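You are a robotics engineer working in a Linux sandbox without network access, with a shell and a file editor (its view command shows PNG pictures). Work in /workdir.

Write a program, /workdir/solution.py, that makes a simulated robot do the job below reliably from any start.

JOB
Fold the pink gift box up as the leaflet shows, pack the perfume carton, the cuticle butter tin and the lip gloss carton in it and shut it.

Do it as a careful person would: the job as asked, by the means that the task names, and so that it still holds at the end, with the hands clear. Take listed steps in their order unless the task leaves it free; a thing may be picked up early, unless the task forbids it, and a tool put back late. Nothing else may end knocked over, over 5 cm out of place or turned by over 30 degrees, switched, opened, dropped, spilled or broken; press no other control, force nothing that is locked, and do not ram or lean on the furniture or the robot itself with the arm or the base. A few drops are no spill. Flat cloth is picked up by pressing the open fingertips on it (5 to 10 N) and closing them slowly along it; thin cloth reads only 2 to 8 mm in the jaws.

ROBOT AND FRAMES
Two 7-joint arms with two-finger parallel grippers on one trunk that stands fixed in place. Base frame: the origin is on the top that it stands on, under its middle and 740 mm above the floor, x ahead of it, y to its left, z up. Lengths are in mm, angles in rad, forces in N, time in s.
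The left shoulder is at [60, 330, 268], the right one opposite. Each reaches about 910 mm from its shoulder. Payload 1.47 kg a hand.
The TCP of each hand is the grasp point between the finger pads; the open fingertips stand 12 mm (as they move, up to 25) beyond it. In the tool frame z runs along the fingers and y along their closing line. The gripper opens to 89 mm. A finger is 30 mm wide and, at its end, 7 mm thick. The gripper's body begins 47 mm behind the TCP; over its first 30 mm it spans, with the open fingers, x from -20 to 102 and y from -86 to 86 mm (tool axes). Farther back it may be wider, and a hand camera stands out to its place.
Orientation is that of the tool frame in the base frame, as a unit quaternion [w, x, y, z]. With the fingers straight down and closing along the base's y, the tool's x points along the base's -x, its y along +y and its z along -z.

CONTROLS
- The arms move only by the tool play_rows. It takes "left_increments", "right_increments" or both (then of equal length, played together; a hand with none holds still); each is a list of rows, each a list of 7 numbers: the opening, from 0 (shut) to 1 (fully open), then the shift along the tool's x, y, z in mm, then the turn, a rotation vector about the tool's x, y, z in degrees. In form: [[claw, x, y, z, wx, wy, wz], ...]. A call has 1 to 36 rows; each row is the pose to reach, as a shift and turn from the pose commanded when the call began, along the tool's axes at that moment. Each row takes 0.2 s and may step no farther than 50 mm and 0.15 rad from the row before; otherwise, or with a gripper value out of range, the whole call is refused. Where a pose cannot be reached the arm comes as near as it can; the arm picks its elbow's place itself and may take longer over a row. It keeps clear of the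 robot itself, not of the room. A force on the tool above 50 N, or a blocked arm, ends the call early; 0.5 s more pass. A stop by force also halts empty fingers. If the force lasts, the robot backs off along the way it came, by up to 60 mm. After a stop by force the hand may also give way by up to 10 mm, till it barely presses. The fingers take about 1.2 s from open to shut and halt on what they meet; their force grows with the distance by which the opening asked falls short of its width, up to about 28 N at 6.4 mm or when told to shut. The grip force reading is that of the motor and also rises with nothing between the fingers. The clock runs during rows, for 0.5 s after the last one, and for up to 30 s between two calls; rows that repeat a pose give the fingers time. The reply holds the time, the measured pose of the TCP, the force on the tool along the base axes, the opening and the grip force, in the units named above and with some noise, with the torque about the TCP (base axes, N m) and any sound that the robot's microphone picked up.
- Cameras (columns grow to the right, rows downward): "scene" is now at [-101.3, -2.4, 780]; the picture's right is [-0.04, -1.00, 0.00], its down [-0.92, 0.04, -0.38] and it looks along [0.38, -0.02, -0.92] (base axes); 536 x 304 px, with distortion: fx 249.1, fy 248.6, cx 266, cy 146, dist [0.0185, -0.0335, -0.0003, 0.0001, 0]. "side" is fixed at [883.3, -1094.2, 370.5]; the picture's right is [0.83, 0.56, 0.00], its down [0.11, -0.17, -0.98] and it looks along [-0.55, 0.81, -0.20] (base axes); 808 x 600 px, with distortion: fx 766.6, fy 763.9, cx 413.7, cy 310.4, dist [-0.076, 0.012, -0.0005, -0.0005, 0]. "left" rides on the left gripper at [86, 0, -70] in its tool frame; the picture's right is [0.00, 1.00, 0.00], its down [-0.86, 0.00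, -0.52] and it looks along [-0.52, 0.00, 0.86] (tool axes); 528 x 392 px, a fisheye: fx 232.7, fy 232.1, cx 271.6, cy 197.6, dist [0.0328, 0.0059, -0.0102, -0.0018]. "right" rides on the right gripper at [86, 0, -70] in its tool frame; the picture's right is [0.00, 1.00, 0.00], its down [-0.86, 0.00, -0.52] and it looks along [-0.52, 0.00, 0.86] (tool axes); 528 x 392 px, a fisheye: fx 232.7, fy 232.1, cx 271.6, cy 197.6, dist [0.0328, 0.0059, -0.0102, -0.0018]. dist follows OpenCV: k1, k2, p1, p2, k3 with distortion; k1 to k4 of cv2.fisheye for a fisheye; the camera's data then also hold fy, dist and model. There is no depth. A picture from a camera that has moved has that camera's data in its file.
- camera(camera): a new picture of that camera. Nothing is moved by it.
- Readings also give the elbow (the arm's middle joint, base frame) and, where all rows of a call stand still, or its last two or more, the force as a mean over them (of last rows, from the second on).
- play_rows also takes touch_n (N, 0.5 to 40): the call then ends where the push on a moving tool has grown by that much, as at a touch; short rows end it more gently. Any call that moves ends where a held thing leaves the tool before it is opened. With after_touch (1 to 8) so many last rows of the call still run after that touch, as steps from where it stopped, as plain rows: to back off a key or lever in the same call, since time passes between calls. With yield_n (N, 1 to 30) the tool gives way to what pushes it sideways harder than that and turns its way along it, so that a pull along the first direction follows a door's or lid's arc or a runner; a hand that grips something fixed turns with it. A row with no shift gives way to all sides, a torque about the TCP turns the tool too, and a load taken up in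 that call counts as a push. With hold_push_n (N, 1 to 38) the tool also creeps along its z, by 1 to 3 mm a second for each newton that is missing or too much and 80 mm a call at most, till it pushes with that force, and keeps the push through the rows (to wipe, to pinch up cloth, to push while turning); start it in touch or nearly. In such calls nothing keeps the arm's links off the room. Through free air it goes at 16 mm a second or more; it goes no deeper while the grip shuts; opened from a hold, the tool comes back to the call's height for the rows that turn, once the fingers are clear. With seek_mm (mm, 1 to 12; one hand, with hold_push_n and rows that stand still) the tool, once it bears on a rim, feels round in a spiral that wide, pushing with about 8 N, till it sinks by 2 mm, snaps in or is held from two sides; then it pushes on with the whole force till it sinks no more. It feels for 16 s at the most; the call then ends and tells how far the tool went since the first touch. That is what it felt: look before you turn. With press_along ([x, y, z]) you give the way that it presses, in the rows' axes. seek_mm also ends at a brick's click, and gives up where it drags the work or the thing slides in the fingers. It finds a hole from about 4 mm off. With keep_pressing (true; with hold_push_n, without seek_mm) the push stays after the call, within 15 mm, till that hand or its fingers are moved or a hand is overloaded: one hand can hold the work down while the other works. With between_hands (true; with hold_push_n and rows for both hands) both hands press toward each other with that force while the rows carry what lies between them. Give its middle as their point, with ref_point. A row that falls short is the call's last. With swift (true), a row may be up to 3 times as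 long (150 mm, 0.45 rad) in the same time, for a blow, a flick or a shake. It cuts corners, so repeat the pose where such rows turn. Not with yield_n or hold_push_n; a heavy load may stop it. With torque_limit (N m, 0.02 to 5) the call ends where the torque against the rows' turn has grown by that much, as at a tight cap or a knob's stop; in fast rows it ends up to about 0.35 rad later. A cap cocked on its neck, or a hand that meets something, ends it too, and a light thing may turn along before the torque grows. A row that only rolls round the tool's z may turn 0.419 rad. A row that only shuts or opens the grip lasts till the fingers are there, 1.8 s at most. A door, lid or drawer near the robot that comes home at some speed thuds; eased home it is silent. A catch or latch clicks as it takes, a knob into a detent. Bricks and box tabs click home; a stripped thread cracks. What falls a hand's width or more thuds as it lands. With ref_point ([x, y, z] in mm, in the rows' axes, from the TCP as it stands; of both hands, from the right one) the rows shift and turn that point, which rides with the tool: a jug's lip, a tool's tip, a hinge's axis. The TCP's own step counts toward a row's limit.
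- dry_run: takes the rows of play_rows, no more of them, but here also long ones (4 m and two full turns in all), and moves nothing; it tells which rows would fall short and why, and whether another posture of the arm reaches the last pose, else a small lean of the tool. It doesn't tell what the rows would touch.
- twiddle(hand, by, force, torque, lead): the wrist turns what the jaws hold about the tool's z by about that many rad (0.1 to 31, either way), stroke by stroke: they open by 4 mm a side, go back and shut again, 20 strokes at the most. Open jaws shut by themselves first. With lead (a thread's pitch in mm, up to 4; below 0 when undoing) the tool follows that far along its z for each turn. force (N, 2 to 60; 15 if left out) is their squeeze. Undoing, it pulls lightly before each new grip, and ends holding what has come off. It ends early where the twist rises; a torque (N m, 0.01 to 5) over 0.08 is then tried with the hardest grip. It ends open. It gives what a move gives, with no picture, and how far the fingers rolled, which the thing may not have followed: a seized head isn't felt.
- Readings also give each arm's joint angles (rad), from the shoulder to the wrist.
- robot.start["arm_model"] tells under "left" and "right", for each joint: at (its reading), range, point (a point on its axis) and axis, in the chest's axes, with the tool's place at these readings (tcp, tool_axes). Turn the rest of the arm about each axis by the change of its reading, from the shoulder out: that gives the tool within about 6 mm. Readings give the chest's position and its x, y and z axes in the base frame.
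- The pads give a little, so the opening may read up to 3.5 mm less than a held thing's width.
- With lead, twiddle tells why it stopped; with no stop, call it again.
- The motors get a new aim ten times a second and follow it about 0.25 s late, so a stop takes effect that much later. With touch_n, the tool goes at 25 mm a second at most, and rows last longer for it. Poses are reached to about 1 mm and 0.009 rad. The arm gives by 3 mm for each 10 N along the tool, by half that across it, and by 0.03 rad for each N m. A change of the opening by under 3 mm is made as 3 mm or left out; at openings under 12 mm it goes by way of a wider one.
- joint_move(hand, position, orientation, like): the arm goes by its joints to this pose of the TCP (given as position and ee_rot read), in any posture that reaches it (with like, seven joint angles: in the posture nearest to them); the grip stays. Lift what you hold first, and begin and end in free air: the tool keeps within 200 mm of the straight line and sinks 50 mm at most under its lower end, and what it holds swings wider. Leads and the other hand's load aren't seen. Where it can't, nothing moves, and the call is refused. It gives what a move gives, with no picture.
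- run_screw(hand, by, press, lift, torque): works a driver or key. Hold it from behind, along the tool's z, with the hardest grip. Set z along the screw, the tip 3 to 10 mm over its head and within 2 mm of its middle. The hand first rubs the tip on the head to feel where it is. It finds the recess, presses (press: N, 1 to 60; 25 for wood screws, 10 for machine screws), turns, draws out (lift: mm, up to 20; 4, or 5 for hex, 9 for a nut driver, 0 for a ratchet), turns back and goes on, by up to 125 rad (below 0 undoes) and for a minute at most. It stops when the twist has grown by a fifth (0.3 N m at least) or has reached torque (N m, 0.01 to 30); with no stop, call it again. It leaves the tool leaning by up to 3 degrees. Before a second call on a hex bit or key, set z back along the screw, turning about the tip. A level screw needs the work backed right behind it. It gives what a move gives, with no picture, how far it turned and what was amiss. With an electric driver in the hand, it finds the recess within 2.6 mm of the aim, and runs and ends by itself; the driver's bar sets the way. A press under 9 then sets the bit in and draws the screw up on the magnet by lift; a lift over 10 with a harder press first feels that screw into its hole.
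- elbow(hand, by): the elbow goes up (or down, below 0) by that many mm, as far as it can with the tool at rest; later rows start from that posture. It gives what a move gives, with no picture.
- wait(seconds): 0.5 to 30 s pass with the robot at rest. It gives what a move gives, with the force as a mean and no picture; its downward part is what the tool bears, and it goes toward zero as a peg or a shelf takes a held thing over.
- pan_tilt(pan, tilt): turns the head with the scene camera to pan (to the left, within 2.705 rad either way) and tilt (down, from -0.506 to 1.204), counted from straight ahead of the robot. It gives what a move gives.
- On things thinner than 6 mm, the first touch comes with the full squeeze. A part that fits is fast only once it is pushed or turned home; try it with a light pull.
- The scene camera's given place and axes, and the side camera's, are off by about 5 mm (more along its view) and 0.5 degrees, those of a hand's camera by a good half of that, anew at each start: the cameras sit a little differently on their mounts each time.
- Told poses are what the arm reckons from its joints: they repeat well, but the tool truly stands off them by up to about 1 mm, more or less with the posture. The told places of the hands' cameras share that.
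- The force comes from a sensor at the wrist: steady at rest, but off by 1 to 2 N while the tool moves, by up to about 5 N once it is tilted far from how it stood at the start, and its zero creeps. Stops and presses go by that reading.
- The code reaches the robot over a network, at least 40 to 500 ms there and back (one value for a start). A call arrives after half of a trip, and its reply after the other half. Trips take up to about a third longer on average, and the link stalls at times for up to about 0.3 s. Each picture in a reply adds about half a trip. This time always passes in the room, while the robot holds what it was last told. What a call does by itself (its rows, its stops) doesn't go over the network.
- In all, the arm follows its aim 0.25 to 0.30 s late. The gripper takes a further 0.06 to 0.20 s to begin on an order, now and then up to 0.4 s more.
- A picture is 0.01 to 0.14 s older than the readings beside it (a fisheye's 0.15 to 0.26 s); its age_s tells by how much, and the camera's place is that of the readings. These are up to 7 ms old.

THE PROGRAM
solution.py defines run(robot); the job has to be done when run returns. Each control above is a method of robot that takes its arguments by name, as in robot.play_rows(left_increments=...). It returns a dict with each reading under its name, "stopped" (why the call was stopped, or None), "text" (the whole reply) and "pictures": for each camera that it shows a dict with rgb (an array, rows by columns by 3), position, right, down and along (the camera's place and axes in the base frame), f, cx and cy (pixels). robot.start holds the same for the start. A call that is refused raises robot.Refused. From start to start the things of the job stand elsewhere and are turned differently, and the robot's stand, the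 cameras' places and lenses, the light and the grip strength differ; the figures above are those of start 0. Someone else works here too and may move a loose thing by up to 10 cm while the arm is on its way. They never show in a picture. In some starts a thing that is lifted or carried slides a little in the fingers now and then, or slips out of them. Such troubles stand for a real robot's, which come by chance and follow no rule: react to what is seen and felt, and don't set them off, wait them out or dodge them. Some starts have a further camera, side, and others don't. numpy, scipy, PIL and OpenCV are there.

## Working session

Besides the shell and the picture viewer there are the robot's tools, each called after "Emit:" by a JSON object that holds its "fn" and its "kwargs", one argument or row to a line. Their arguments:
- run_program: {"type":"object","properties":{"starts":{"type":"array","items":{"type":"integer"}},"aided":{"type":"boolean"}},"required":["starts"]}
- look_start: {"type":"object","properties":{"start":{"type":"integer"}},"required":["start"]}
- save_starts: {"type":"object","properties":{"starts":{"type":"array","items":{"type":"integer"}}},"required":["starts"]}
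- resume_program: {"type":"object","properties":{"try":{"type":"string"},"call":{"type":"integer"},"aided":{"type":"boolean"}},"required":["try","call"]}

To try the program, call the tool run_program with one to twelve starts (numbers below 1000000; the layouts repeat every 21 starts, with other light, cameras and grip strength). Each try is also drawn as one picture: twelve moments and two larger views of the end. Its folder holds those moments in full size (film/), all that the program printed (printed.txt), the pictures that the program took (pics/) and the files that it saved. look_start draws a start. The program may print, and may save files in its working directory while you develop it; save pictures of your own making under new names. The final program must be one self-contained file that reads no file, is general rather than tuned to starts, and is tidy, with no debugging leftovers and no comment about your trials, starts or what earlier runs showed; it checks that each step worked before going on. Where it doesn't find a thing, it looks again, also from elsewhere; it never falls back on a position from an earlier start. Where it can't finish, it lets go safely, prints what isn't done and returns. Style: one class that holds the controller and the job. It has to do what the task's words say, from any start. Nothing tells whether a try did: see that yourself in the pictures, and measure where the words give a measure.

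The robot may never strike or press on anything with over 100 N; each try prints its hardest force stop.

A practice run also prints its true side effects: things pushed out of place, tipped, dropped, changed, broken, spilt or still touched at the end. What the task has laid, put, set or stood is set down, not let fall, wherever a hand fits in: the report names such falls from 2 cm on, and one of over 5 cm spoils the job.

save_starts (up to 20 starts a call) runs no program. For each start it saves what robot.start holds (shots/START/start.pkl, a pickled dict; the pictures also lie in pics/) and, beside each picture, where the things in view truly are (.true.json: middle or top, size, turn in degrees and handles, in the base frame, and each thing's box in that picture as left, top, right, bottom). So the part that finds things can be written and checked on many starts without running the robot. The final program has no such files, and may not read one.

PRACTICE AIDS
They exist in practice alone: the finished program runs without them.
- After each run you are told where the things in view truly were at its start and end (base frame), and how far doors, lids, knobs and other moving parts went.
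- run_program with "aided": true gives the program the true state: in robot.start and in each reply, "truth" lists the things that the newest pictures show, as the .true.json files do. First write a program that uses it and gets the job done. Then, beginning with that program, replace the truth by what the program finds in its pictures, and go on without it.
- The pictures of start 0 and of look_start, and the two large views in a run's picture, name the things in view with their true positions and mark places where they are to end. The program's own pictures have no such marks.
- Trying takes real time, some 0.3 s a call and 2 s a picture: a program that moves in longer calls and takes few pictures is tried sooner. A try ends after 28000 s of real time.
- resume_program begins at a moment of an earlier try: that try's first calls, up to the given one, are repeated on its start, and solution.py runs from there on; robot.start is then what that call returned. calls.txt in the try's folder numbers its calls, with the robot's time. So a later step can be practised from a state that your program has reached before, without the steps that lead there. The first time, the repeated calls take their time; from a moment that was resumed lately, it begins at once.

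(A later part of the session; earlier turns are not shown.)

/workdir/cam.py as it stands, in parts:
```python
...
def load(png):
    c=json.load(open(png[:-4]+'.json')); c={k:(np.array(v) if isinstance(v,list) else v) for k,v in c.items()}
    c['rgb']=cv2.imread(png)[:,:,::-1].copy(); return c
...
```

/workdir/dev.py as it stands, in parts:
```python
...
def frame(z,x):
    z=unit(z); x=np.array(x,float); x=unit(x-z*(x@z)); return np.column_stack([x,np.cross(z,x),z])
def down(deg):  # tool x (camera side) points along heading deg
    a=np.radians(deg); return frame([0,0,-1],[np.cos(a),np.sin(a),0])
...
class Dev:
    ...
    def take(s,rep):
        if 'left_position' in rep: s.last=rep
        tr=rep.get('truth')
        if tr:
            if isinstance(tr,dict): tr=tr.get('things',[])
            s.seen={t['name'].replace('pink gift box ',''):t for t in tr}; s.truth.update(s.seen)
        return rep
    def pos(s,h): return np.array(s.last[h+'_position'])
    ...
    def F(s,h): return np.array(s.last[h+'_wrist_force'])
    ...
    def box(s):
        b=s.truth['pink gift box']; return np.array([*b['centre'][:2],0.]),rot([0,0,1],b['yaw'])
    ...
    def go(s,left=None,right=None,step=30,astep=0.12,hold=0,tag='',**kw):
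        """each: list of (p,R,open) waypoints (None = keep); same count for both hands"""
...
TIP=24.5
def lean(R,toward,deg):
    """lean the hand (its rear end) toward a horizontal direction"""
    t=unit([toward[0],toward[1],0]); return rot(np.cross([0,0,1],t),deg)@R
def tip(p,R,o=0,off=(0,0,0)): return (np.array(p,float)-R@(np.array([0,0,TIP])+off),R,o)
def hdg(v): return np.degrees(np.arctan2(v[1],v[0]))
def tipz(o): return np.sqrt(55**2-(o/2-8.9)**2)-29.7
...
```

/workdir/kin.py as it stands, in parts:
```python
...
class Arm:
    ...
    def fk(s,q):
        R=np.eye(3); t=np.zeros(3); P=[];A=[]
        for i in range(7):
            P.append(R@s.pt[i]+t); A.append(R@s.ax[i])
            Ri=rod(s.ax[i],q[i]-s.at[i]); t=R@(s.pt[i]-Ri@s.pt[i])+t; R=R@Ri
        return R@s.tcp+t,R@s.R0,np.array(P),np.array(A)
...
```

View /workdir/v/a.png

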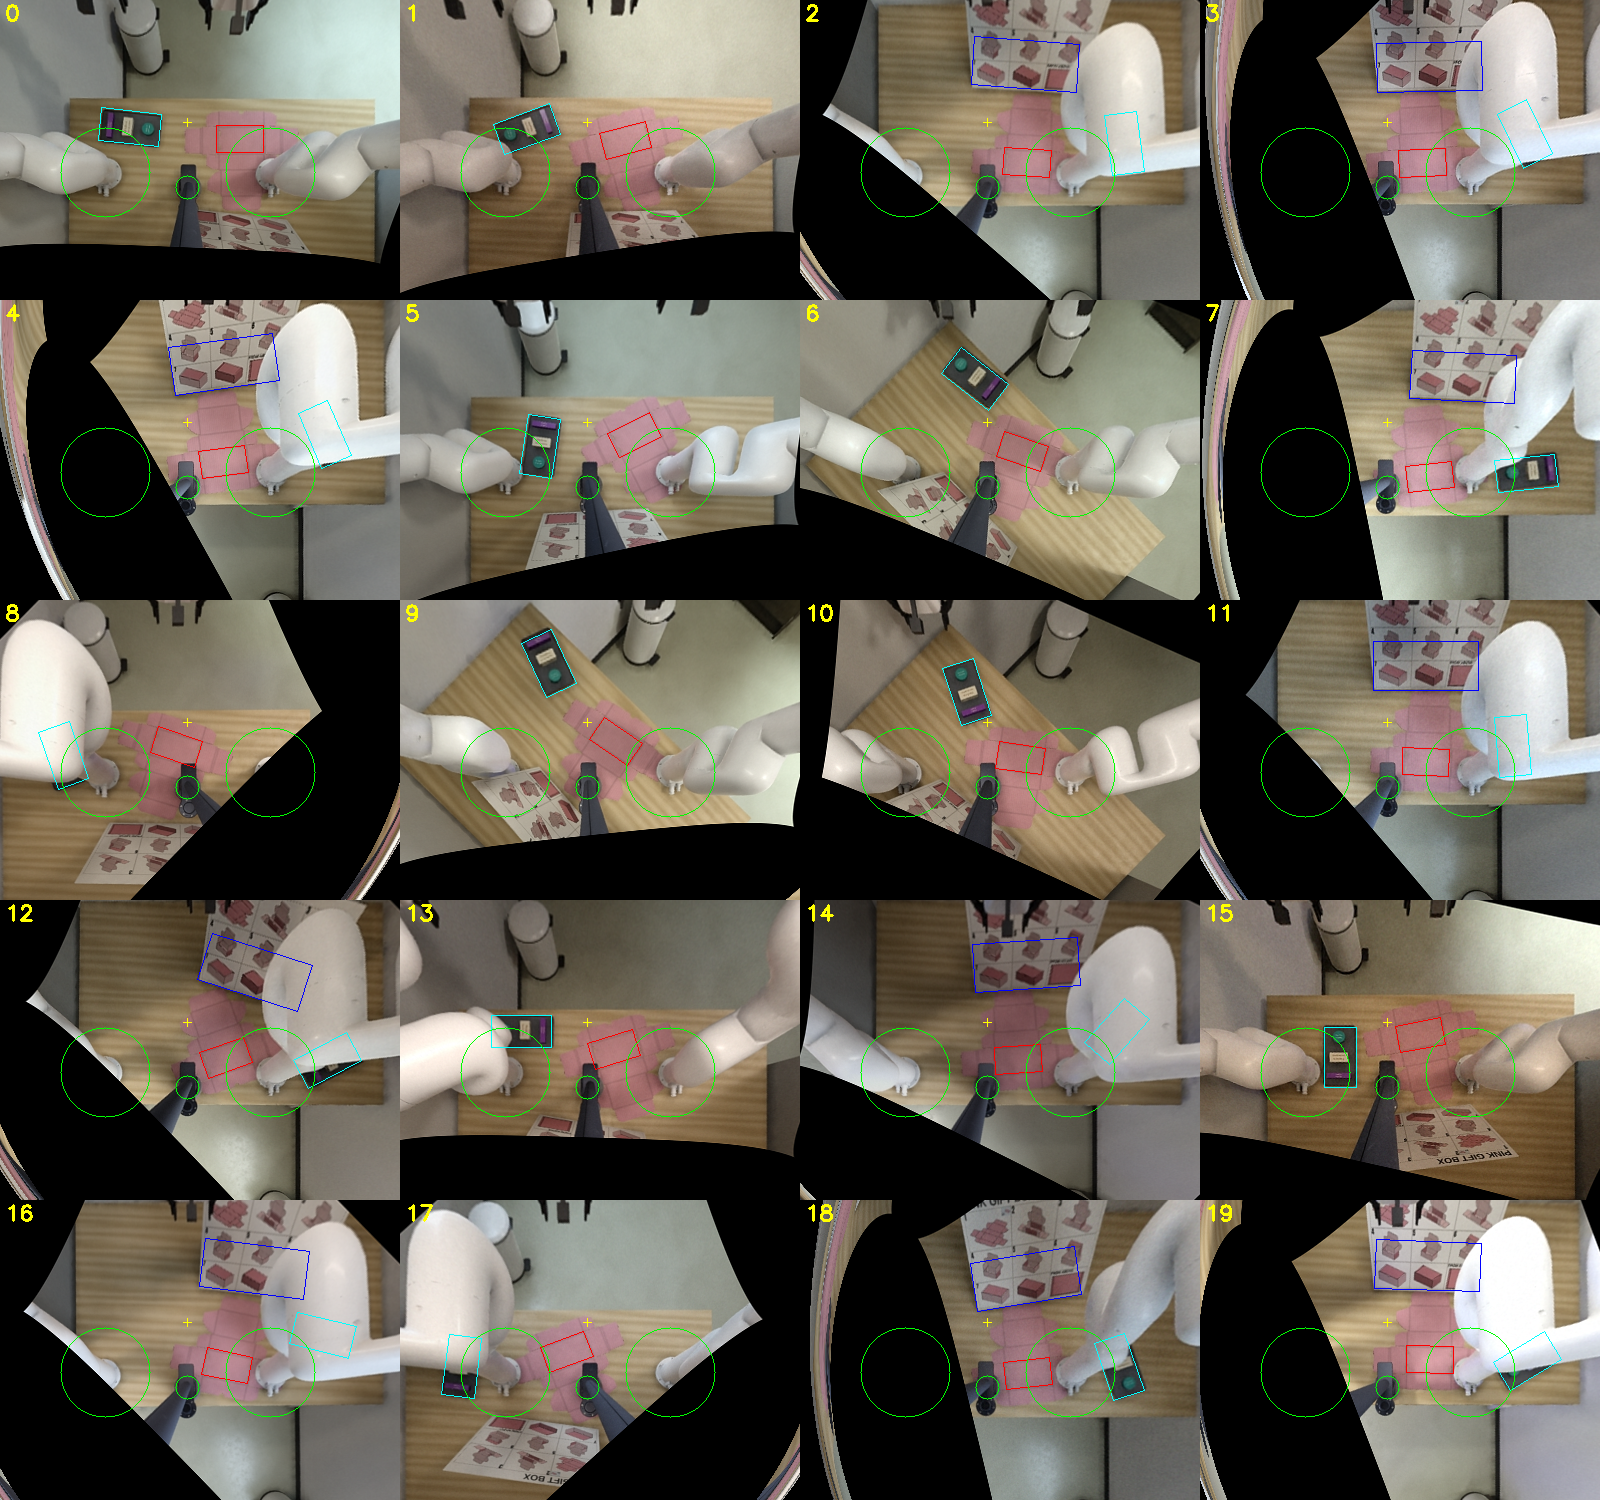

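```bash
cd /workdir
sed -n 14,19p runs/011_start0/calls.txt
cat >> dev.py <<'E'
Z=np.array([0,0,1.])
class Ops(Dev):
    def fix(s):
        s.c,s.B=s.box(); s.U,s.V=s.B[:,0],s.B[:,1]
    def W(s,u,v,z=0): return s.c+s.B@np.array([u,v,z],float)
    def look(s,cams=('side',),only=None):
        out={}
        for c in cams:
            s.take(s.r.camera(camera=c)); out.update({k:v['now'] for k,v in s.seen.items() if 'now' in v})
        b=s.truth['pink gift box']; s.fix()
        print('   box',b['centre'],b['yaw'],b['tilt'],{''.join(w[0] for w in k.split()):v for k,v in out.items() if abs(v)>2.5}); return out
    def mv(s,h,w,**kw): return s.go(**{h:w},**kw)
    def press(s,h,p,R,n=20,o=0):
        off=(0,0,tipz(o*88.7)-TIP)
        s.mv(h,[tip(p+Z*60,R,o,off),tip(p+Z*10,R,o,off)],tag='-')
        s.mv(h,tip(p-Z*5,R,o,off),touch_n=4,step=2,tag='-')
        s.mv(h,(s.cmd[h][0]-Z*n*0.33,),hold=1,step=3,tag='press')
    def up(s,h,dz=60): s.mv(h,(s.cmd[h][0]+Z*dz,),tag='-')
    def edge_lift(s,h,piv,e0,r,top,n=10,inw=3,dth=5):
        R=down(hdg(e0)); P=lambda rr,z: tip(piv+e0*rr+Z*z,R,0,(-15,0,0))
        s.mv(h,[P(r+8,60),P(r+8,8)],tag='-')
        s.mv(h,P(r+8,-5),touch_n=3,step=1,tag='-'); z0=s.cmd[h][0][2]-TIP
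        s.mv(h,P(r-8,z0-.2),touch_n=4,step=1,tag='edge')
        r0=(s.cmd[h][0]-piv)@e0-15; print('z0',round(z0,1),'r0',round(r0,1))
        piv=piv+e0*(r0-r); rr=r-n*0.2
        th=np.radians(np.arange(0,top+.1,dth))
        w=[P(rr,z0-.2)]+[P((rr-inw*t/th[-1])*np.cos(t),z0+(rr-inw*t/th[-1])*np.sin(t)) for t in th[1:]]
        s.mv(h,w,step=50,hold=1,tag='arc')
    def fold_pose(s,piv,e0,th,r,xdir,o=0):
        t=np.radians(th); e=e0*np.cos(t)+Z*np.sin(t)
        return (piv+Z*1.5+e*r,frame(-e,xdir),o)
E
cat > solution.py <<'E'
import sys,os; sys.path.insert(0,'/workdir')
from dev import *
@guard
def run(robot):
    d=Ops(robot); d.look(); U,V=d.U,d.V
    d.mv('left',(None,down(0)),tag='-')
    d.press('left',d.W(0,0,3),lean(down(hdg(U)),U+V,10),22)
    d.edge_lift('right',d.W(-25,-54),-V,63,50); d.look()
    d.mv('right',(d.cmd['right'][0]-V*20+Z*15,),tag='-'); d.look()
E
```

```text
14 29.2 s camera
15 30.8 s play_rows
16 31.1 s camera
17 35.5 s play_rows
18 37.7 s play_rows
19 39.2 s play_rows
```

Emit:
{"fn": "resume_program", "kwargs": {
  "try": "011_start0",
  "call": 16,
  "aided": true
}}

```text
start 0: the program ran to its end; ended at 58 s after 12 calls; force stops 0; side effects: gift is still touched; picture: runs/013_start0/film.png
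truly, at the start (base frame, mm): pink gift box middle [195.0, -210.0, 2.0], turned 90.0 degrees; perfume carton middle [242.0, 240.0, 13.0], turned -6.0 degrees; pink gift box inside top [191.0, -210.0, 3.0], turned 90.0 degrees; cuticle butter tin middle [234.0, 160.0, 13.0], turned -6.0 degrees; lip gloss carton middle [249.0, 309.0, 13.0], turned -6.0 degrees; pink gift box right front ear middle [279.0, -96.0, 2.0], turned to -0.0 degrees (shut 90.0, open 0.0); pink gift box front wall middle [281.0, -210.0, 2.0], turned to 0.0 degrees (shut 90.0, open 0.0); pink gift box right outer wall middle [195.0, -85.0, 2.0], turned to -0.0 degrees (shut 90.0, open 0.0); present tray middle [241.0, 230.0, 5.0], turned -6.0 degrees; pink gift box right wall top middle [194.0, -51.0, 2.0], turned to 0.0 degrees (shut 90.0, open 0.0); pink gift box right inner wall middle [194.0, -16.0, 2.0], turned to 0.0 degrees (shut 90.0, open 0.0); pink gift box left front ear middle [280.0, -324.0, 2.0], turned to -0.0 degrees (shut 90.0, open 0.0); pink gift box right back ear middle [111.0, -97.0, 2.0], turned to 0.0 degrees (shut 90.0, open 0.0); pink gift box back wall middle [110.0, -211.0, 2.0], turned to -0.0 degrees (shut 90.0, open 0.0); pink gift box left outer wall middle [196.0, -335.0, 2.0], turned to -0.0 degrees (shut 90.0, open 0.0); pink gift box left wall top middle [197.0, -370.0, 2.0], turned to 0.0 degrees (shut 90.0, open 0.0)
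truly, at the end (base frame, mm): pink gift box middle [259.0, -173.0, 2.0], turned 91.0 degrees; perfume carton middle [242.0, 240.0, 13.0], turned -6.0 degrees; pink gift box inside top [255.0, -173.0, 3.0], turned 91.0 degrees; cuticle butter tin middle [234.0, 160.0, 13.0], turned -6.0 degrees; lip gloss carton middle [249.0, 309.0, 13.0], turned -6.0 degrees; pink gift box front wall middle [344.0, -172.0, 2.0], turned to 1.2 degrees (shut 90.0, open 0.0); pink gift box back wall middle [173.0, -174.0, 2.0], turned to -0.0 degrees (shut 90.0, open 0.0); pink gift box right outer wall middle [258.0, -48.0, 2.0], turned to 0.0 degrees (shut 90.0, open 0.0); pink gift box left front ear middle [345.0, -286.0, 2.0], turned to 0.0 degrees (shut 90.0, open 0.0); pink gift box left outer wall middle [261.0, -298.0, 2.0], turned to -0.0 degrees (shut 90.0, open 0.0); pink gift box right front ear middle [342.0, -58.0, 2.0], turned to 0.0 degrees (shut 90.0, open 0.0); pink gift box right back ear middle [174.0, -60.0, 2.0], turned to 0.0 degrees (shut 90.0, open 0.0); pink gift box left back ear middle [176.0, -288.0, 2.0], turned to 0.0 degrees (shut 90.0, open 0.0); pink gift box right wall top middle [257.0, -13.0, 2.0], turned to -0.0 degrees (shut 90.0, open 0.0); pink gift box left wall top middle [261.0, -333.0, 2.0], turned to 0.0 degrees (shut 90.0, open 0.0); pink gift box lid middle [90.0, -175.0, 2.0], turned to 0.0 degrees (shut 90.0, open 0.0)
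truly, parts that move: pink gift box right front ear turns from 90 (shut) to 0 (open) degrees: -0 at the start, -0 to 0.1 on the way, 0 at the end; pink gift box front wall turns from 90 (shut) to 0 (open) degrees: 0 at the start, 0 to 1.2 on the way, 1.2 at the end; pink gift box right outer wall turns from 90 (shut) to 0 (open) degrees: -0 at the start, -0 to -0 on the way, 0 at the end; pink gift box right wall top turns from 90 (shut) to 0 (open) degrees: 0 at the start, 0 to 0 on the way, -0 at the end; pink gift box right inner wall turns from 90 (shut) to 0 (open) degrees: 0 at the start, 0 to 0 on the way, -0 at the end; pink gift box left front ear turns from 90 (shut) to 0 (open) degrees: -0 at the start, -0 to -0 on the way, 0 at the end; pink gift box right back ear turns from 90 (shut) to 0 (open) degrees: 0 at the start, 0 to 0 on the way, 0 at the end; pink gift box back wall turns from 90 (shut) to 0 (open) degrees: -0 at the start, -0 to -0 on the way, -0 at the end
   box [262.0, -172.0, 2.0] 91.0 0 {}
[press] t=42.4 l [ 260.  -170.4   28.7] e[ 1.1 -1.4  6.6] F[-0.8  4.2 12.1] o0.0  
[edge] t=52.6 r [ 394.3 -194.8   19.7] e[-0.  -0.1  0.3] F[ 0.3  0.2 -0.2] o0.0 stopped in row 13 (right hand): touch; the commanded pose no 
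z0 -5.0 r0 62.9
[arc] t=55.9 r [ 368.9 -194.9   64.5] e[0.3 0.2 0.6] F[-0.1  0.1 -0.6] o0.0  
   box [259.0, -173.0, 2.0] 91.0 0 {}
   box [259.0, -173.0, 2.0] 91.0 0 {}
```

```bash
cd /workdir; cat > solution.py <<'E'
import sys,os,pickle; sys.path.insert(0,'/workdir')
from dev import *
@guard
def run(robot):
    d=Ops(robot); L=[]
    def rec(h,k): L.append(dict(h=h,k=k,cmd=d.cmd[h],p=d.pos(h),R=d.R(h),F=d.F(h),M=np.array(d.last[h+'_moment']),q=np.array(d.last[h+'_joint angles'])))
    def probe(h,xy,R,k):
        p=np.array([*xy,0.]); d.mv(h,[tip(p+Z*120,R),tip(p+Z*8,R)],hold=2,tag='-'); rec(h,k)
        d.mv(h,tip(p+Z*2,R),hold=2,step=3,tag='-'); rec(h,k)
        for dd in ([0,0,-3],[0,0,-6],[1.5,0,-6],[-1.5,0,-6],[0,1.5,-6],[0,-1.5,-6],[0,0,-8],[0,0,-4],[0,0,3]):
            d.mv(h,tip(p+dd,R),hold=2,step=3,tag='-'); rec(h,k)
        d.mv(h,tip(p+Z*120,R),tag='-')
    d.mv('right',[([400,-300,300],down(90),0),([400,-400,250],down(0),0)],tag='-')
    d.mv('left',[([400,100,300],down(-140),0),([400,50,200],down(-40))],tag='-')
    probe('left',(320,50),down(0),0); probe('left',(140,50),down(-40),1); probe('left',(320,-50),lean(down(0),[0,1],25),2)
    d.mv('left',([400,200,250],down(-20)),tag='-')
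    probe('right',(300,-480),down(0),3); probe('right',(320,30),down(0),4); probe('right',(200,-620),lean(down(0),[1,0],25),5)
    pickle.dump(L,open('L.pkl','wb'))
E
```

```text
(no output)
```

Emit:
{"fn": "run_program", "kwargs": {
  "starts": [0],
  "aided": true
}}

```text
start 0: the program ran to its end; ended at 151 s after 75 calls; force stops 0; side effects: none; picture: runs/014_start0/film.png
truly, at the start (base frame, mm): pink gift box middle [195.0, -210.0, 2.0], turned 90.0 degrees; perfume carton middle [242.0, 240.0, 13.0], turned -6.0 degrees; pink gift box inside top [191.0, -210.0, 3.0], turned 90.0 degrees; cuticle butter tin middle [234.0, 160.0, 13.0], turned -6.0 degrees; lip gloss carton middle [249.0, 309.0, 13.0], turned -6.0 degrees; pink gift box right front ear middle [279.0, -96.0, 2.0], turned to -0.0 degrees (shut 90.0, open 0.0); pink gift box front wall middle [281.0, -210.0, 2.0], turned to 0.0 degrees (shut 90.0, open 0.0); pink gift box right outer wall middle [195.0, -85.0, 2.0], turned to -0.0 degrees (shut 90.0, open 0.0); present tray middle [241.0, 230.0, 5.0], turned -6.0 degrees; pink gift box right wall top middle [194.0, -51.0, 2.0], turned to 0.0 degrees (shut 90.0, open 0.0); pink gift box right inner wall middle [194.0, -16.0, 2.0], turned to 0.0 degrees (shut 90.0, open 0.0); pink gift box left front ear middle [280.0, -324.0, 2.0], turned to -0.0 degrees (shut 90.0, open 0.0); pink gift box right back ear middle [111.0, -97.0, 2.0], turned to 0.0 degrees (shut 90.0, open 0.0); pink gift box back wall middle [110.0, -211.0, 2.0], turned to -0.0 degrees (shut 90.0, open 0.0); pink gift box left outer wall middle [196.0, -335.0, 2.0], turned to -0.0 degrees (shut 90.0, open 0.0); pink gift box left wall top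 middle [197.0, -370.0, 2.0], turned to 0.0 degrees (shut 90.0, open 0.0)
truly, at the end (base frame, mm): pink gift box middle [195.0, -210.0, 2.0], turned 90.0 degrees; perfume carton middle [242.0, 240.0, 13.0], turned -6.0 degrees; pink gift box inside top [191.0, -210.0, 3.0], turned 90.0 degrees; cuticle butter tin middle [234.0, 160.0, 13.0], turned -6.0 degrees; lip gloss carton middle [249.0, 309.0, 13.0], turned -6.0 degrees; pink gift box left inner wall middle [197.0, -405.0, 2.0], turned to 0.0 degrees (shut 90.0, open 0.0); pink gift box left wall top middle [197.0, -370.0, 2.0], turned to 0.0 degrees (shut 90.0, open 0.0); present tray middle [241.0, 230.0, 5.0], turned -6.0 degrees; pink gift box left outer wall middle [196.0, -335.0, 2.0], turned to -0.0 degrees (shut 90.0, open 0.0); pink gift box left front ear middle [280.0, -324.0, 2.0], turned to -0.0 degrees (shut 90.0, open 0.0); pink gift box left back ear middle [112.0, -325.0, 2.0], turned to 0.0 degrees (shut 90.0, open 0.0); pink gift box left lid wing middle [27.0, -317.0, 2.0], turned to 0.0 degrees (shut 90.0, open 0.0); pink gift box right inner wall middle [194.0, -16.0, 2.0], turned to 0.0 degrees (shut 90.0, open 0.0); pink gift box right front ear middle [279.0, -96.0, 2.0], turned to -0.0 degrees (shut 90.0, open 0.0); pink gift box right wall top middle [194.0, -51.0, 2.0], turned to 0.0 degrees (shut 90.0, open 0.0); pink gift box right outer wall middle [195.0, -85.0, 2.0], turned to -0.0 degrees (shut 90.0, open 0.0)
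truly, parts that move: pink gift box right front ear turns from 90 (shut) to 0 (open) degrees: -0 at the start, -0 to -0 on the way, -0 at the end; pink gift box front wall turns from 90 (shut) to 0 (open) degrees: 0 at the start, 0 to 0 on the way, 0 at the end; pink gift box right outer wall turns from 90 (shut) to 0 (open) degrees: -0 at the start, -0 to -0 on the way, -0 at the end; pink gift box right wall top turns from 90 (shut) to 0 (open) degrees: 0 at the start, 0 to 0 on the way, 0 at the end; pink gift box right inner wall turns from 90 (shut) to 0 (open) degrees: 0 at the start, 0 to 0 on the way, 0 at the end; pink gift box left front ear turns from 90 (shut) to 0 (open) degrees: -0 at the start, -0 to -0 on the way, -0 at the end; pink gift box right back ear turns from 90 (shut) to 0 (open) degrees: 0 at the start, 0 to 0 on the way, 0 at the end; pink gift box back wall turns from 90 (shut) to 0 (open) degrees: -0 at the start, -0 to -0 on the way, -0 at the end
```

```bash
cd /workdir; cat > fitk.py <<'E'
import pickle,glob,numpy as np
from kin import *
from scipy.optimize import least_squares
np.set_printoptions(precision=2,suppress=True,linewidth=200)
L=pickle.load(open(sorted(glob.glob('runs/*/L.pkl'))[-1],'rb')); st=pickle.load(open('shots/0/start.pkl','rb'))
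A={h:Arm(st,h) for h in('left','right')}
rows=[]
for r in L:
    p,R,P,ax=A[r['h']].fk(r['q']); tipp=p+R[:,2]*24.5
    J=np.cross(ax,tipp-P).T/1000
    e=(r['p']+r['R'][:,2]*24.5)-(r['cmd'][0]+r['cmd'][1][:,2]*24.5)
    rows.append((J,e,r['F'],r['k']))
    if r['k'] in(0,4): print(r['k'],e,r['F'],r['M'],r['q'],p-r['p'])
def res(x):
    return np.concatenate([e-(J@np.diag(np.exp(x[:7]))@J.T@F)*1000-x[7+3*k:10+3*k] for J,e,F,k in rows])
s=least_squares(res,np.r_[np.log(np.ones(7)*1e-3),np.zeros(18)]);print(1/np.exp(s.x[:7]),s.x[7:],np.sqrt(np.mean(s.fun**2)))
E
python3 fitk.py
```

```text
0 [-0.1   0.05 -0.3 ] [-0.1 -0.2  0. ] [ 0.04 -0.02  0.  ] [ 0.37  0.13  0.44  2.57 -0.13  0.46  0.92] [-0.35 -0.27  0.63]
0 [ 0.4   0.25 -0.1 ] [-0.2 -0.3  0.1] [ 0.04 -0.02  0.  ] [ 0.37  0.15  0.43  2.57 -0.15  0.44  0.93] [0.07 0.92 0.25]
0 [ 0.2  -0.05  3.  ] [-2.4  2.   7.4] [0.08 0.02 0.  ] [ 0.37  0.16  0.43  2.57 -0.16  0.44  0.94] [-0.11  0.12  0.  ]
0 [ 0.2 -0.   5.9] [-5.4  5.2 17.3] [0.16 0.1  0.  ] [ 0.37  0.16  0.43  2.57 -0.16  0.44  0.94] [-0.35  0.56 -0.05]
0 [-1.3 -0.   5.9] [-7.9  5.4 18.2] [0.16 0.03 0.04] [ 0.37  0.16  0.43  2.57 -0.16  0.44  0.94] [-0.26  0.6   0.09]
0 [ 1.7 -0.   5.9] [-3.8  5.2 16.5] [ 0.16  0.07 -0.02] [ 0.37  0.16  0.43  2.57 -0.16  0.44  0.94] [-0.06  0.16  0.1 ]
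0 [ 0.2  -1.55  5.9 ] [-5.7  3.4 16.6] [0.09 0.1  0.05] [ 0.37  0.16  0.43  2.57 -0.16  0.43  0.94] [ 0.01 -0.14  0.23]
0 [0.3 1.3 5.9] [-5.3  8.7 18.8] [0.25 0.06 0.  ] [ 0.38  0.16  0.42  2.56 -0.17  0.44  0.95] [0.19 0.21 0.22]
0 [ 0.3  -0.15  7.9 ] [-7.4  7.3 23.2] [0.17 0.09 0.04] [ 0.38  0.16  0.43  2.57 -0.16  0.44  0.95] [-0.77  0.34 -0.45]
0 [ 0.3 -0.2  3.9] [-4.1  3.5 12. ] [0.12 0.02 0.05] [ 0.38  0.16  0.43  2.57 -0.16  0.44  0.94] [-0.06 -0.26  0.39]
0 [0.3  0.25 0.2 ] [-0.2 -0.3 -0.4] [ 0.04 -0.02  0.  ] [ 0.37  0.15  0.43  2.57 -0.14  0.45  0.93] [-0.33  0.56 -0.2 ]
4 [-0.1   0.45 -0.1 ] [0.1 0.1 0. ] [-0.02  0.01  0.01] [ 0.45  0.31  0.48  2.33 -0.27  0.55  1.15] [-0.39 -0.25 -0.02]
4 [-0.2   0.25  0.3 ] [ 0.7 -0.2  0.4] [0.04 0.09 0.  ] [ 0.46  0.33  0.47  2.33 -0.29  0.54  1.16] [ 0.09 -0.56 -0.34]
4 [-0.1   0.65  2.9 ] [-1.6 -2.9  7.4] [-0.06  0.08 -0.01] [ 0.46  0.33  0.46  2.33 -0.29  0.53  1.16] [-0.59 -0.4  -0.34]
4 [-0.1  0.7  5.9] [-3.9 -6.6 15.3] [-0.08  0.12 -0.01] [ 0.46  0.33  0.46  2.33 -0.3   0.53  1.16] [-0.24  0.23  0.19]
4 [-1.2  1.1  5.9] [-6.5 -5.9 16.1] [-0.13  0.13 -0.04] [ 0.46  0.33  0.46  2.33 -0.3   0.53  1.16] [0.71 0.5  0.86]
4 [1.85 1.1  5.9 ] [-0.1 -4.3 13. ] [-0.08  0.17  0.07] [ 0.46  0.33  0.46  2.33 -0.3   0.53  1.16] [-0.11 -0.25 -0.11]
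4 [ 0.7 -0.6  5.8] [-4.  -8.1 16.5] [-0.15  0.13  0.02] [ 0.47  0.34  0.46  2.33 -0.3   0.54  1.17] [-0.82  0.28  0.11]
4 [0.7 2.4 5.8] [-3.1 -2.6 13.5] [-0.06  0.18 -0.04] [ 0.46  0.33  0.46  2.33 -0.29  0.53  1.16] [-0.27 -0.21  0.06]
4 [0.7  0.95 7.8 ] [-4.8 -6.2 19.5] [-0.16  0.19 -0.01] [ 0.46  0.33  0.46  2.33 -0.3   0.53  1.16] [-0.78 -0.17 -0.1 ]
4 [0.7  0.95 3.8 ] [-2.4 -2.4  9.3] [-0.08  0.09 -0.01] [ 0.46  0.33  0.46  2.33 -0.29  0.53  1.16] [-0.33  0.07  0.05]
4 [0.2  0.35 0.2 ] [ 0.2  0.1 -0.4] [ 0.    0.02 -0.01] [ 0.46  0.32  0.47  2.33 -0.28  0.54  1.15] [-0.67  0.1  -0.3 ]
[1.17e+16 2.97e+02 1.70e+03 8.55e+50 5.90e+01 2.20e+02 3.29e-05] [-1.04  0.76  1.01 -0.07 -0.08  2.34 -0.99  2.68 -0.2  -1.4   0.04  2.36 -1.23  0.93  0.17  0.73  1.24  5.02] 1.0920492209138037
```

```bash
cd /workdir; ls; cat dev.py; cat solution.py | head -80
```

```text
__pycache__
cam.py
dev.py
fitk.py
kin.py
mont.py
pics
runs
shots
solution.py
start0
v
import numpy as np, time, re
from scipy.spatial.transform import Rotation as Rot, Slerp
np.set_printoptions(precision=1, suppress=True, linewidth=200)
def q2R(q): return Rot.from_quat([q[1],q[2],q[3],q[0]]).as_matrix()
def R2q(R):
    q=Rot.from_matrix(R).as_quat(); return [float(q[3]),float(q[0]),float(q[1]),float(q[2])]
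def unit(v): v=np.array(v,float); return v/np.linalg.norm(v)
def frame(z,x):
    z=unit(z); x=np.array(x,float); x=unit(x-z*(x@z)); return np.column_stack([x,np.cross(z,x),z])
def down(deg):  # tool x (camera side) points along heading deg
    a=np.radians(deg); return frame([0,0,-1],[np.cos(a),np.sin(a),0])
def rot(axis,deg): return Rot.from_rotvec(unit(axis)*np.radians(deg)).as_matrix()
H=('left','right')
class Abort(Exception): pass
class Dev:
    strict=True
    def __init__(s,robot):
        s.r=robot; s.last=robot.start; s.truth={}; s.take(robot.start); s.cmd={}; s.op={}
        for h in H: s.sync(h); s.op[h]=min(1,s.last[h+'_opening']/88.7)
    def take(s,rep):
        if 'left_position' in rep: s.last=rep
        tr=rep.get('truth')
        if tr:
            if isinstance(tr,dict): tr=tr.get('things',[])
            s.seen={t['name'].replace('pink gift box ',''):t for t in tr}; s.truth.update(s.seen)
        return rep
    def pos(s,h): return np.array(s.last[h+'_position'])
    def R(s,h): return q2R(s.last[h+'_ee_rot'])
    def F(s,h): return np.array(s.last[h+'_wrist_force'])
    def sync(s,h): s.cmd[h]=(s.pos(h),s.R(h))
    def box(s):
        b=s.truth['pink gift box']; return np.array([*b['centre'][:2],0.]),rot([0,0,1],b['yaw'])
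    def angles(s,cams=('scene',)):
        out={}
        for c in cams:
            s.take(s.r.camera(camera=c)); out.update({k:v['now'] for k,v in s.seen.items() if 'now' in v})
        b=s.truth['pink gift box']
        print('  box',b['centre'],b['yaw'],b['tilt'],{k:v for k,v in out.items() if abs(v)>0.5}); return out
    def go(s,left=None,right=None,step=30,astep=0.12,hold=0,tag='',**kw):
        """each: list of (p,R,open) waypoints (None = keep); same count for both hands"""
        W={h:w for h,w in zip(H,(left,right)) if w is not None}
        W={h:(w if isinstance(w,list) else [w]) for h,w in W.items()}
        cur={h:(*s.cmd[h],s.op[h]) for h in W}; path={h:[] for h in W}
        for i in range(max(len(w) for w in W.values())):
            nx={};n=1
            for h,w in W.items():
                t=w[min(i,len(w)-1)]; t=tuple(t)+(None,)*(3-len(t))
                nx[h]=tuple(c if v is None else (np.array(v,float) if k<2 else v) for k,(c,v) in enumerate(zip(cur[h],t)))
                n=max(n,int(np.ceil(np.linalg.norm(nx[h][0]-cur[h][0])/step-1e-6)),int(np.ceil(Rot.from_matrix(cur[h][1].T@nx[h][1]).magnitude()/astep-1e-6)))
            for h in W:
                rv=Rot.from_matrix(cur[h][1].T@nx[h][1]).as_rotvec()
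                for k in range(1,n+1):
                    path[h].append((cur[h][0]+(nx[h][0]-cur[h][0])*k/n,cur[h][1]@Rot.from_rotvec(rv*k/n).as_matrix(),nx[h][2]))
            cur=nx
        for h in W: path[h]+=[path[h][-1]]*hold
        N=len(next(iter(path.values())))
        for a in range(0,N,36):
            args={}; was=dict(s.cmd)
            for h in W:
                p0,R0=s.cmd[h]
                args[h+'_increments']=[[float(o),*map(float,R0.T@(p-p0)),*map(float,np.degrees(Rot.from_matrix(R0.T@R).as_rotvec()))] for p,R,o in path[h][a:a+36]]
            rep=s.take(s.r.play_rows(**args,**kw))
            for h in W:
                p,R,o=path[h][a:a+36][-1]; s.cmd[h]=(p,R); s.op[h]=o
            m=re.match(r'stopped in row (\d+)',rep['stopped'] or '')
            if m and 'hold_push_n' not in kw:
                k=int(m.group(1))-1
                for h in W:
                    p1,R1,_=path[h][a+k]; p0,R0=path[h][a+k-1][:2] if k else was[h]
                    dp=p1-p0
                    if np.linalg.norm(dp)>.2:
                        f=(s.pos(h)-p0)@dp/(dp@dp); s.cmd[h]=(p0+f*dp,R0@Rot.from_rotvec(np.clip(f,0,1)*Rot.from_matrix(R0.T@R1).as_rotvec()).as_matrix())
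                    else: s.cmd[h]=(p1,R1)
            elif rep['stopped'] or 'hold_push_n' in kw:
                for h in W: s.cmd[h]=(s.pos(h),s.cmd[h][1] if not rep['stopped'] else s.R(h))
            bad=[l for l in rep['text'].split('\n') if 'out of reach' in l or 'leant' in l]
            if s.strict and (bad or (rep['stopped'] and 'as much as was asked' not in rep['stopped'])):
                print('ABORT',tag,bad,rep['stopped'],[(s.pos(h),s.cmd[h][0],np.round(rep[h+'_joint angles'],2).tolist()) for h in W]); raise Abort()
            if rep['stopped']: break
        extra=[l[:150] for l in rep['text'].split('\n') if not l.startswith(('t:','left_','right_','chest','head','left joints allow','right joints allow','stopped','stops so far'))]
        if tag!='-': print(f"[{tag}] t={rep['t']}",*[f"{h[0]} {s.pos(h)} e{s.pos(h)-s.cmd[h][0]} F{s.F(h)} o{rep[h+'_opening']}" for h in W],(rep['stopped'] or '').replace('the force on the tool changed by as much as was asked','touch')[:60],extra or '')
        return rep
    def jm(s,h,p,R,like=None):
        kw={} if like is None else {'like':[float(x) for x in like]}
        rep=s.take(s.r.joint_move(hand=h,position=[float(x) for x in p],orientation=R2q(R),**kw)); s.sync(h)
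        print('[jm]',h,s.pos(h),np.round(rep[h+'_joint angles'],2).tolist(),rep['stopped']); return rep
TIP=24.5
def lean(R,toward,deg):
    """lean the hand (its rear end) toward a horizontal direction"""
    t=unit([toward[0],toward[1],0]); return rot(np.cross([0,0,1],t),deg)@R
def tip(p,R,o=0,off=(0,0,0)): return (np.array(p,float)-R@(np.array([0,0,TIP])+off),R,o)
def hdg(v): return np.degrees(np.arctan2(v[1],v[0]))
def tipz(o): return np.sqrt(55**2-(o/2-8.9)**2)-29.7
def pad(p,R,o,side):
    """pose that puts the tip edge of the inner pad of finger `side` (+1: tool +y) at p; o in mm"""
    return (np.array(p,float)-R@np.array([0,side*o/2,tipz(o)]),R,o/88.7)
def padpos(d,h,o,side,cmd=False):
    p,R=d.cmd[h] if cmd else (d.pos(h),d.R(h)); return p+R@np.array([0,side*o/2,tipz(o)])

def guard(f):
    def run(robot):
        try: f(robot)
        except Abort:
            robot.camera(camera='side')
    return run
def dry(d,**W):
    args={}
    for h,w in W.items():
        p0,R0=d.cmd[h]
        args[h+'_increments']=[[float(o),*map(float,R0.T@(np.array(p,float)-p0)),*map(float,np.degrees(Rot.from_matrix(R0.T@R).as_rotvec()))] for p,R,o in w]
    return d.r.dry_run(**args)['text']
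Z=np.array([0,0,1.])
class Ops(Dev):
    def fix(s):
        s.c,s.B=s.box(); s.U,s.V=s.B[:,0],s.B[:,1]
    def W(s,u,v,z=0): return s.c+s.B@np.array([u,v,z],float)
    def look(s,cams=('side',),only=None):
        out={}
        for c in cams:
            s.take(s.r.camera(camera=c)); out.update({k:v['now'] for k,v in s.seen.items() if 'now' in v})
        b=s.truth['pink gift box']; s.fix()
        print('   box',b['centre'],b['yaw'],b['tilt'],{''.join(w[0] for w in k.split()):v for k,v in out.items() if abs(v)>2.5}); return out
    def mv(s,h,w,**kw): return s.go(**{h:w},**kw)
    def press(s,h,p,R,n=20,o=0):
        off=(0,0,tipz(o*88.7)-TIP)
        s.mv(h,[tip(p+Z*60,R,o,off),tip(p+Z*10,R,o,off)],tag='-')
        s.mv(h,tip(p-Z*5,R,o,off),touch_n=4,step=2,tag='-')
        s.mv(h,(s.cmd[h][0]-Z*n*0.33,),hold=1,step=3,tag='press')
    def up(s,h,dz=60): s.mv(h,(s.cmd[h][0]+Z*dz,),tag='-')
    def edge_lift(s,h,piv,e0,r,top,n=10,inw=3,dth=5):
        R=down(hdg(e0)); P=lambda rr,z: tip(piv+e0*rr+Z*z,R,0,(-15,0,0))
        s.mv(h,[P(r+8,60),P(r+8,8)],tag='-')
        s.mv(h,P(r+8,-5),touch_n=3,step=1,tag='-'); z0=s.cmd[h][0][2]-TIP
        s.mv(h,P(r-8,z0-.2),touch_n=4,step=1,tag='edge')
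        r0=(s.cmd[h][0]-piv)@e0-15; print('z0',round(z0,1),'r0',round(r0,1))
        piv=piv+e0*(r0-r); rr=r-n*0.2
        th=np.radians(np.arange(0,top+.1,dth))
        w=[P(rr,z0-.2)]+[P((rr-inw*t/th[-1])*np.cos(t),z0+(rr-inw*t/th[-1])*np.sin(t)) for t in th[1:]]
        s.mv(h,w,step=50,hold=1,tag='arc')
    def fold_pose(s,piv,e0,th,r,xdir,o=0):
        t=np.radians(th); e=e0*np.cos(t)+Z*np.sin(t)
        return (piv+Z*1.5+e*r,frame(-e,xdir),o)
import sys,os,pickle; sys.path.insert(0,'/workdir')
from dev import *
@guard
def run(robot):
    d=Ops(robot); L=[]
    def rec(h,k): L.append(dict(h=h,k=k,cmd=d.cmd[h],p=d.pos(h),R=d.R(h),F=d.F(h),M=np.array(d.last[h+'_moment']),q=np.array(d.last[h+'_joint angles'])))
    def probe(h,xy,R,k):
        p=np.array([*xy,0.]); d.mv(h,[tip(p+Z*120,R),tip(p+Z*8,R)],hold=2,tag='-'); rec(h,k)
        d.mv(h,tip(p+Z*2,R),hold=2,step=3,tag='-'); rec(h,k)
        for dd in ([0,0,-3],[0,0,-6],[1.5,0,-6],[-1.5,0,-6],[0,1.5,-6],[0,-1.5,-6],[0,0,-8],[0,0,-4],[0,0,3]):
            d.mv(h,tip(p+dd,R),hold=2,step=3,tag='-'); rec(h,k)
        d.mv(h,tip(p+Z*120,R),tag='-')
    d.mv('right',[([400,-300,300],down(90),0),([400,-400,250],down(0),0)],tag='-')
    d.mv('left',[([400,100,300],down(-140),0),([400,50,200],down(-40))],tag='-')
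    probe('left',(320,50),down(0),0); probe('left',(140,50),down(-40),1); probe('left',(320,-50),lean(down(0),[0,1],25),2)
    d.mv('left',([400,200,250],down(-20)),tag='-')
    probe('right',(300,-480),down(0),3); probe('right',(320,30),down(0),4); probe('right',(200,-620),lean(down(0),[1,0],25),5)
    pickle.dump(L,open('L.pkl','wb'))
```

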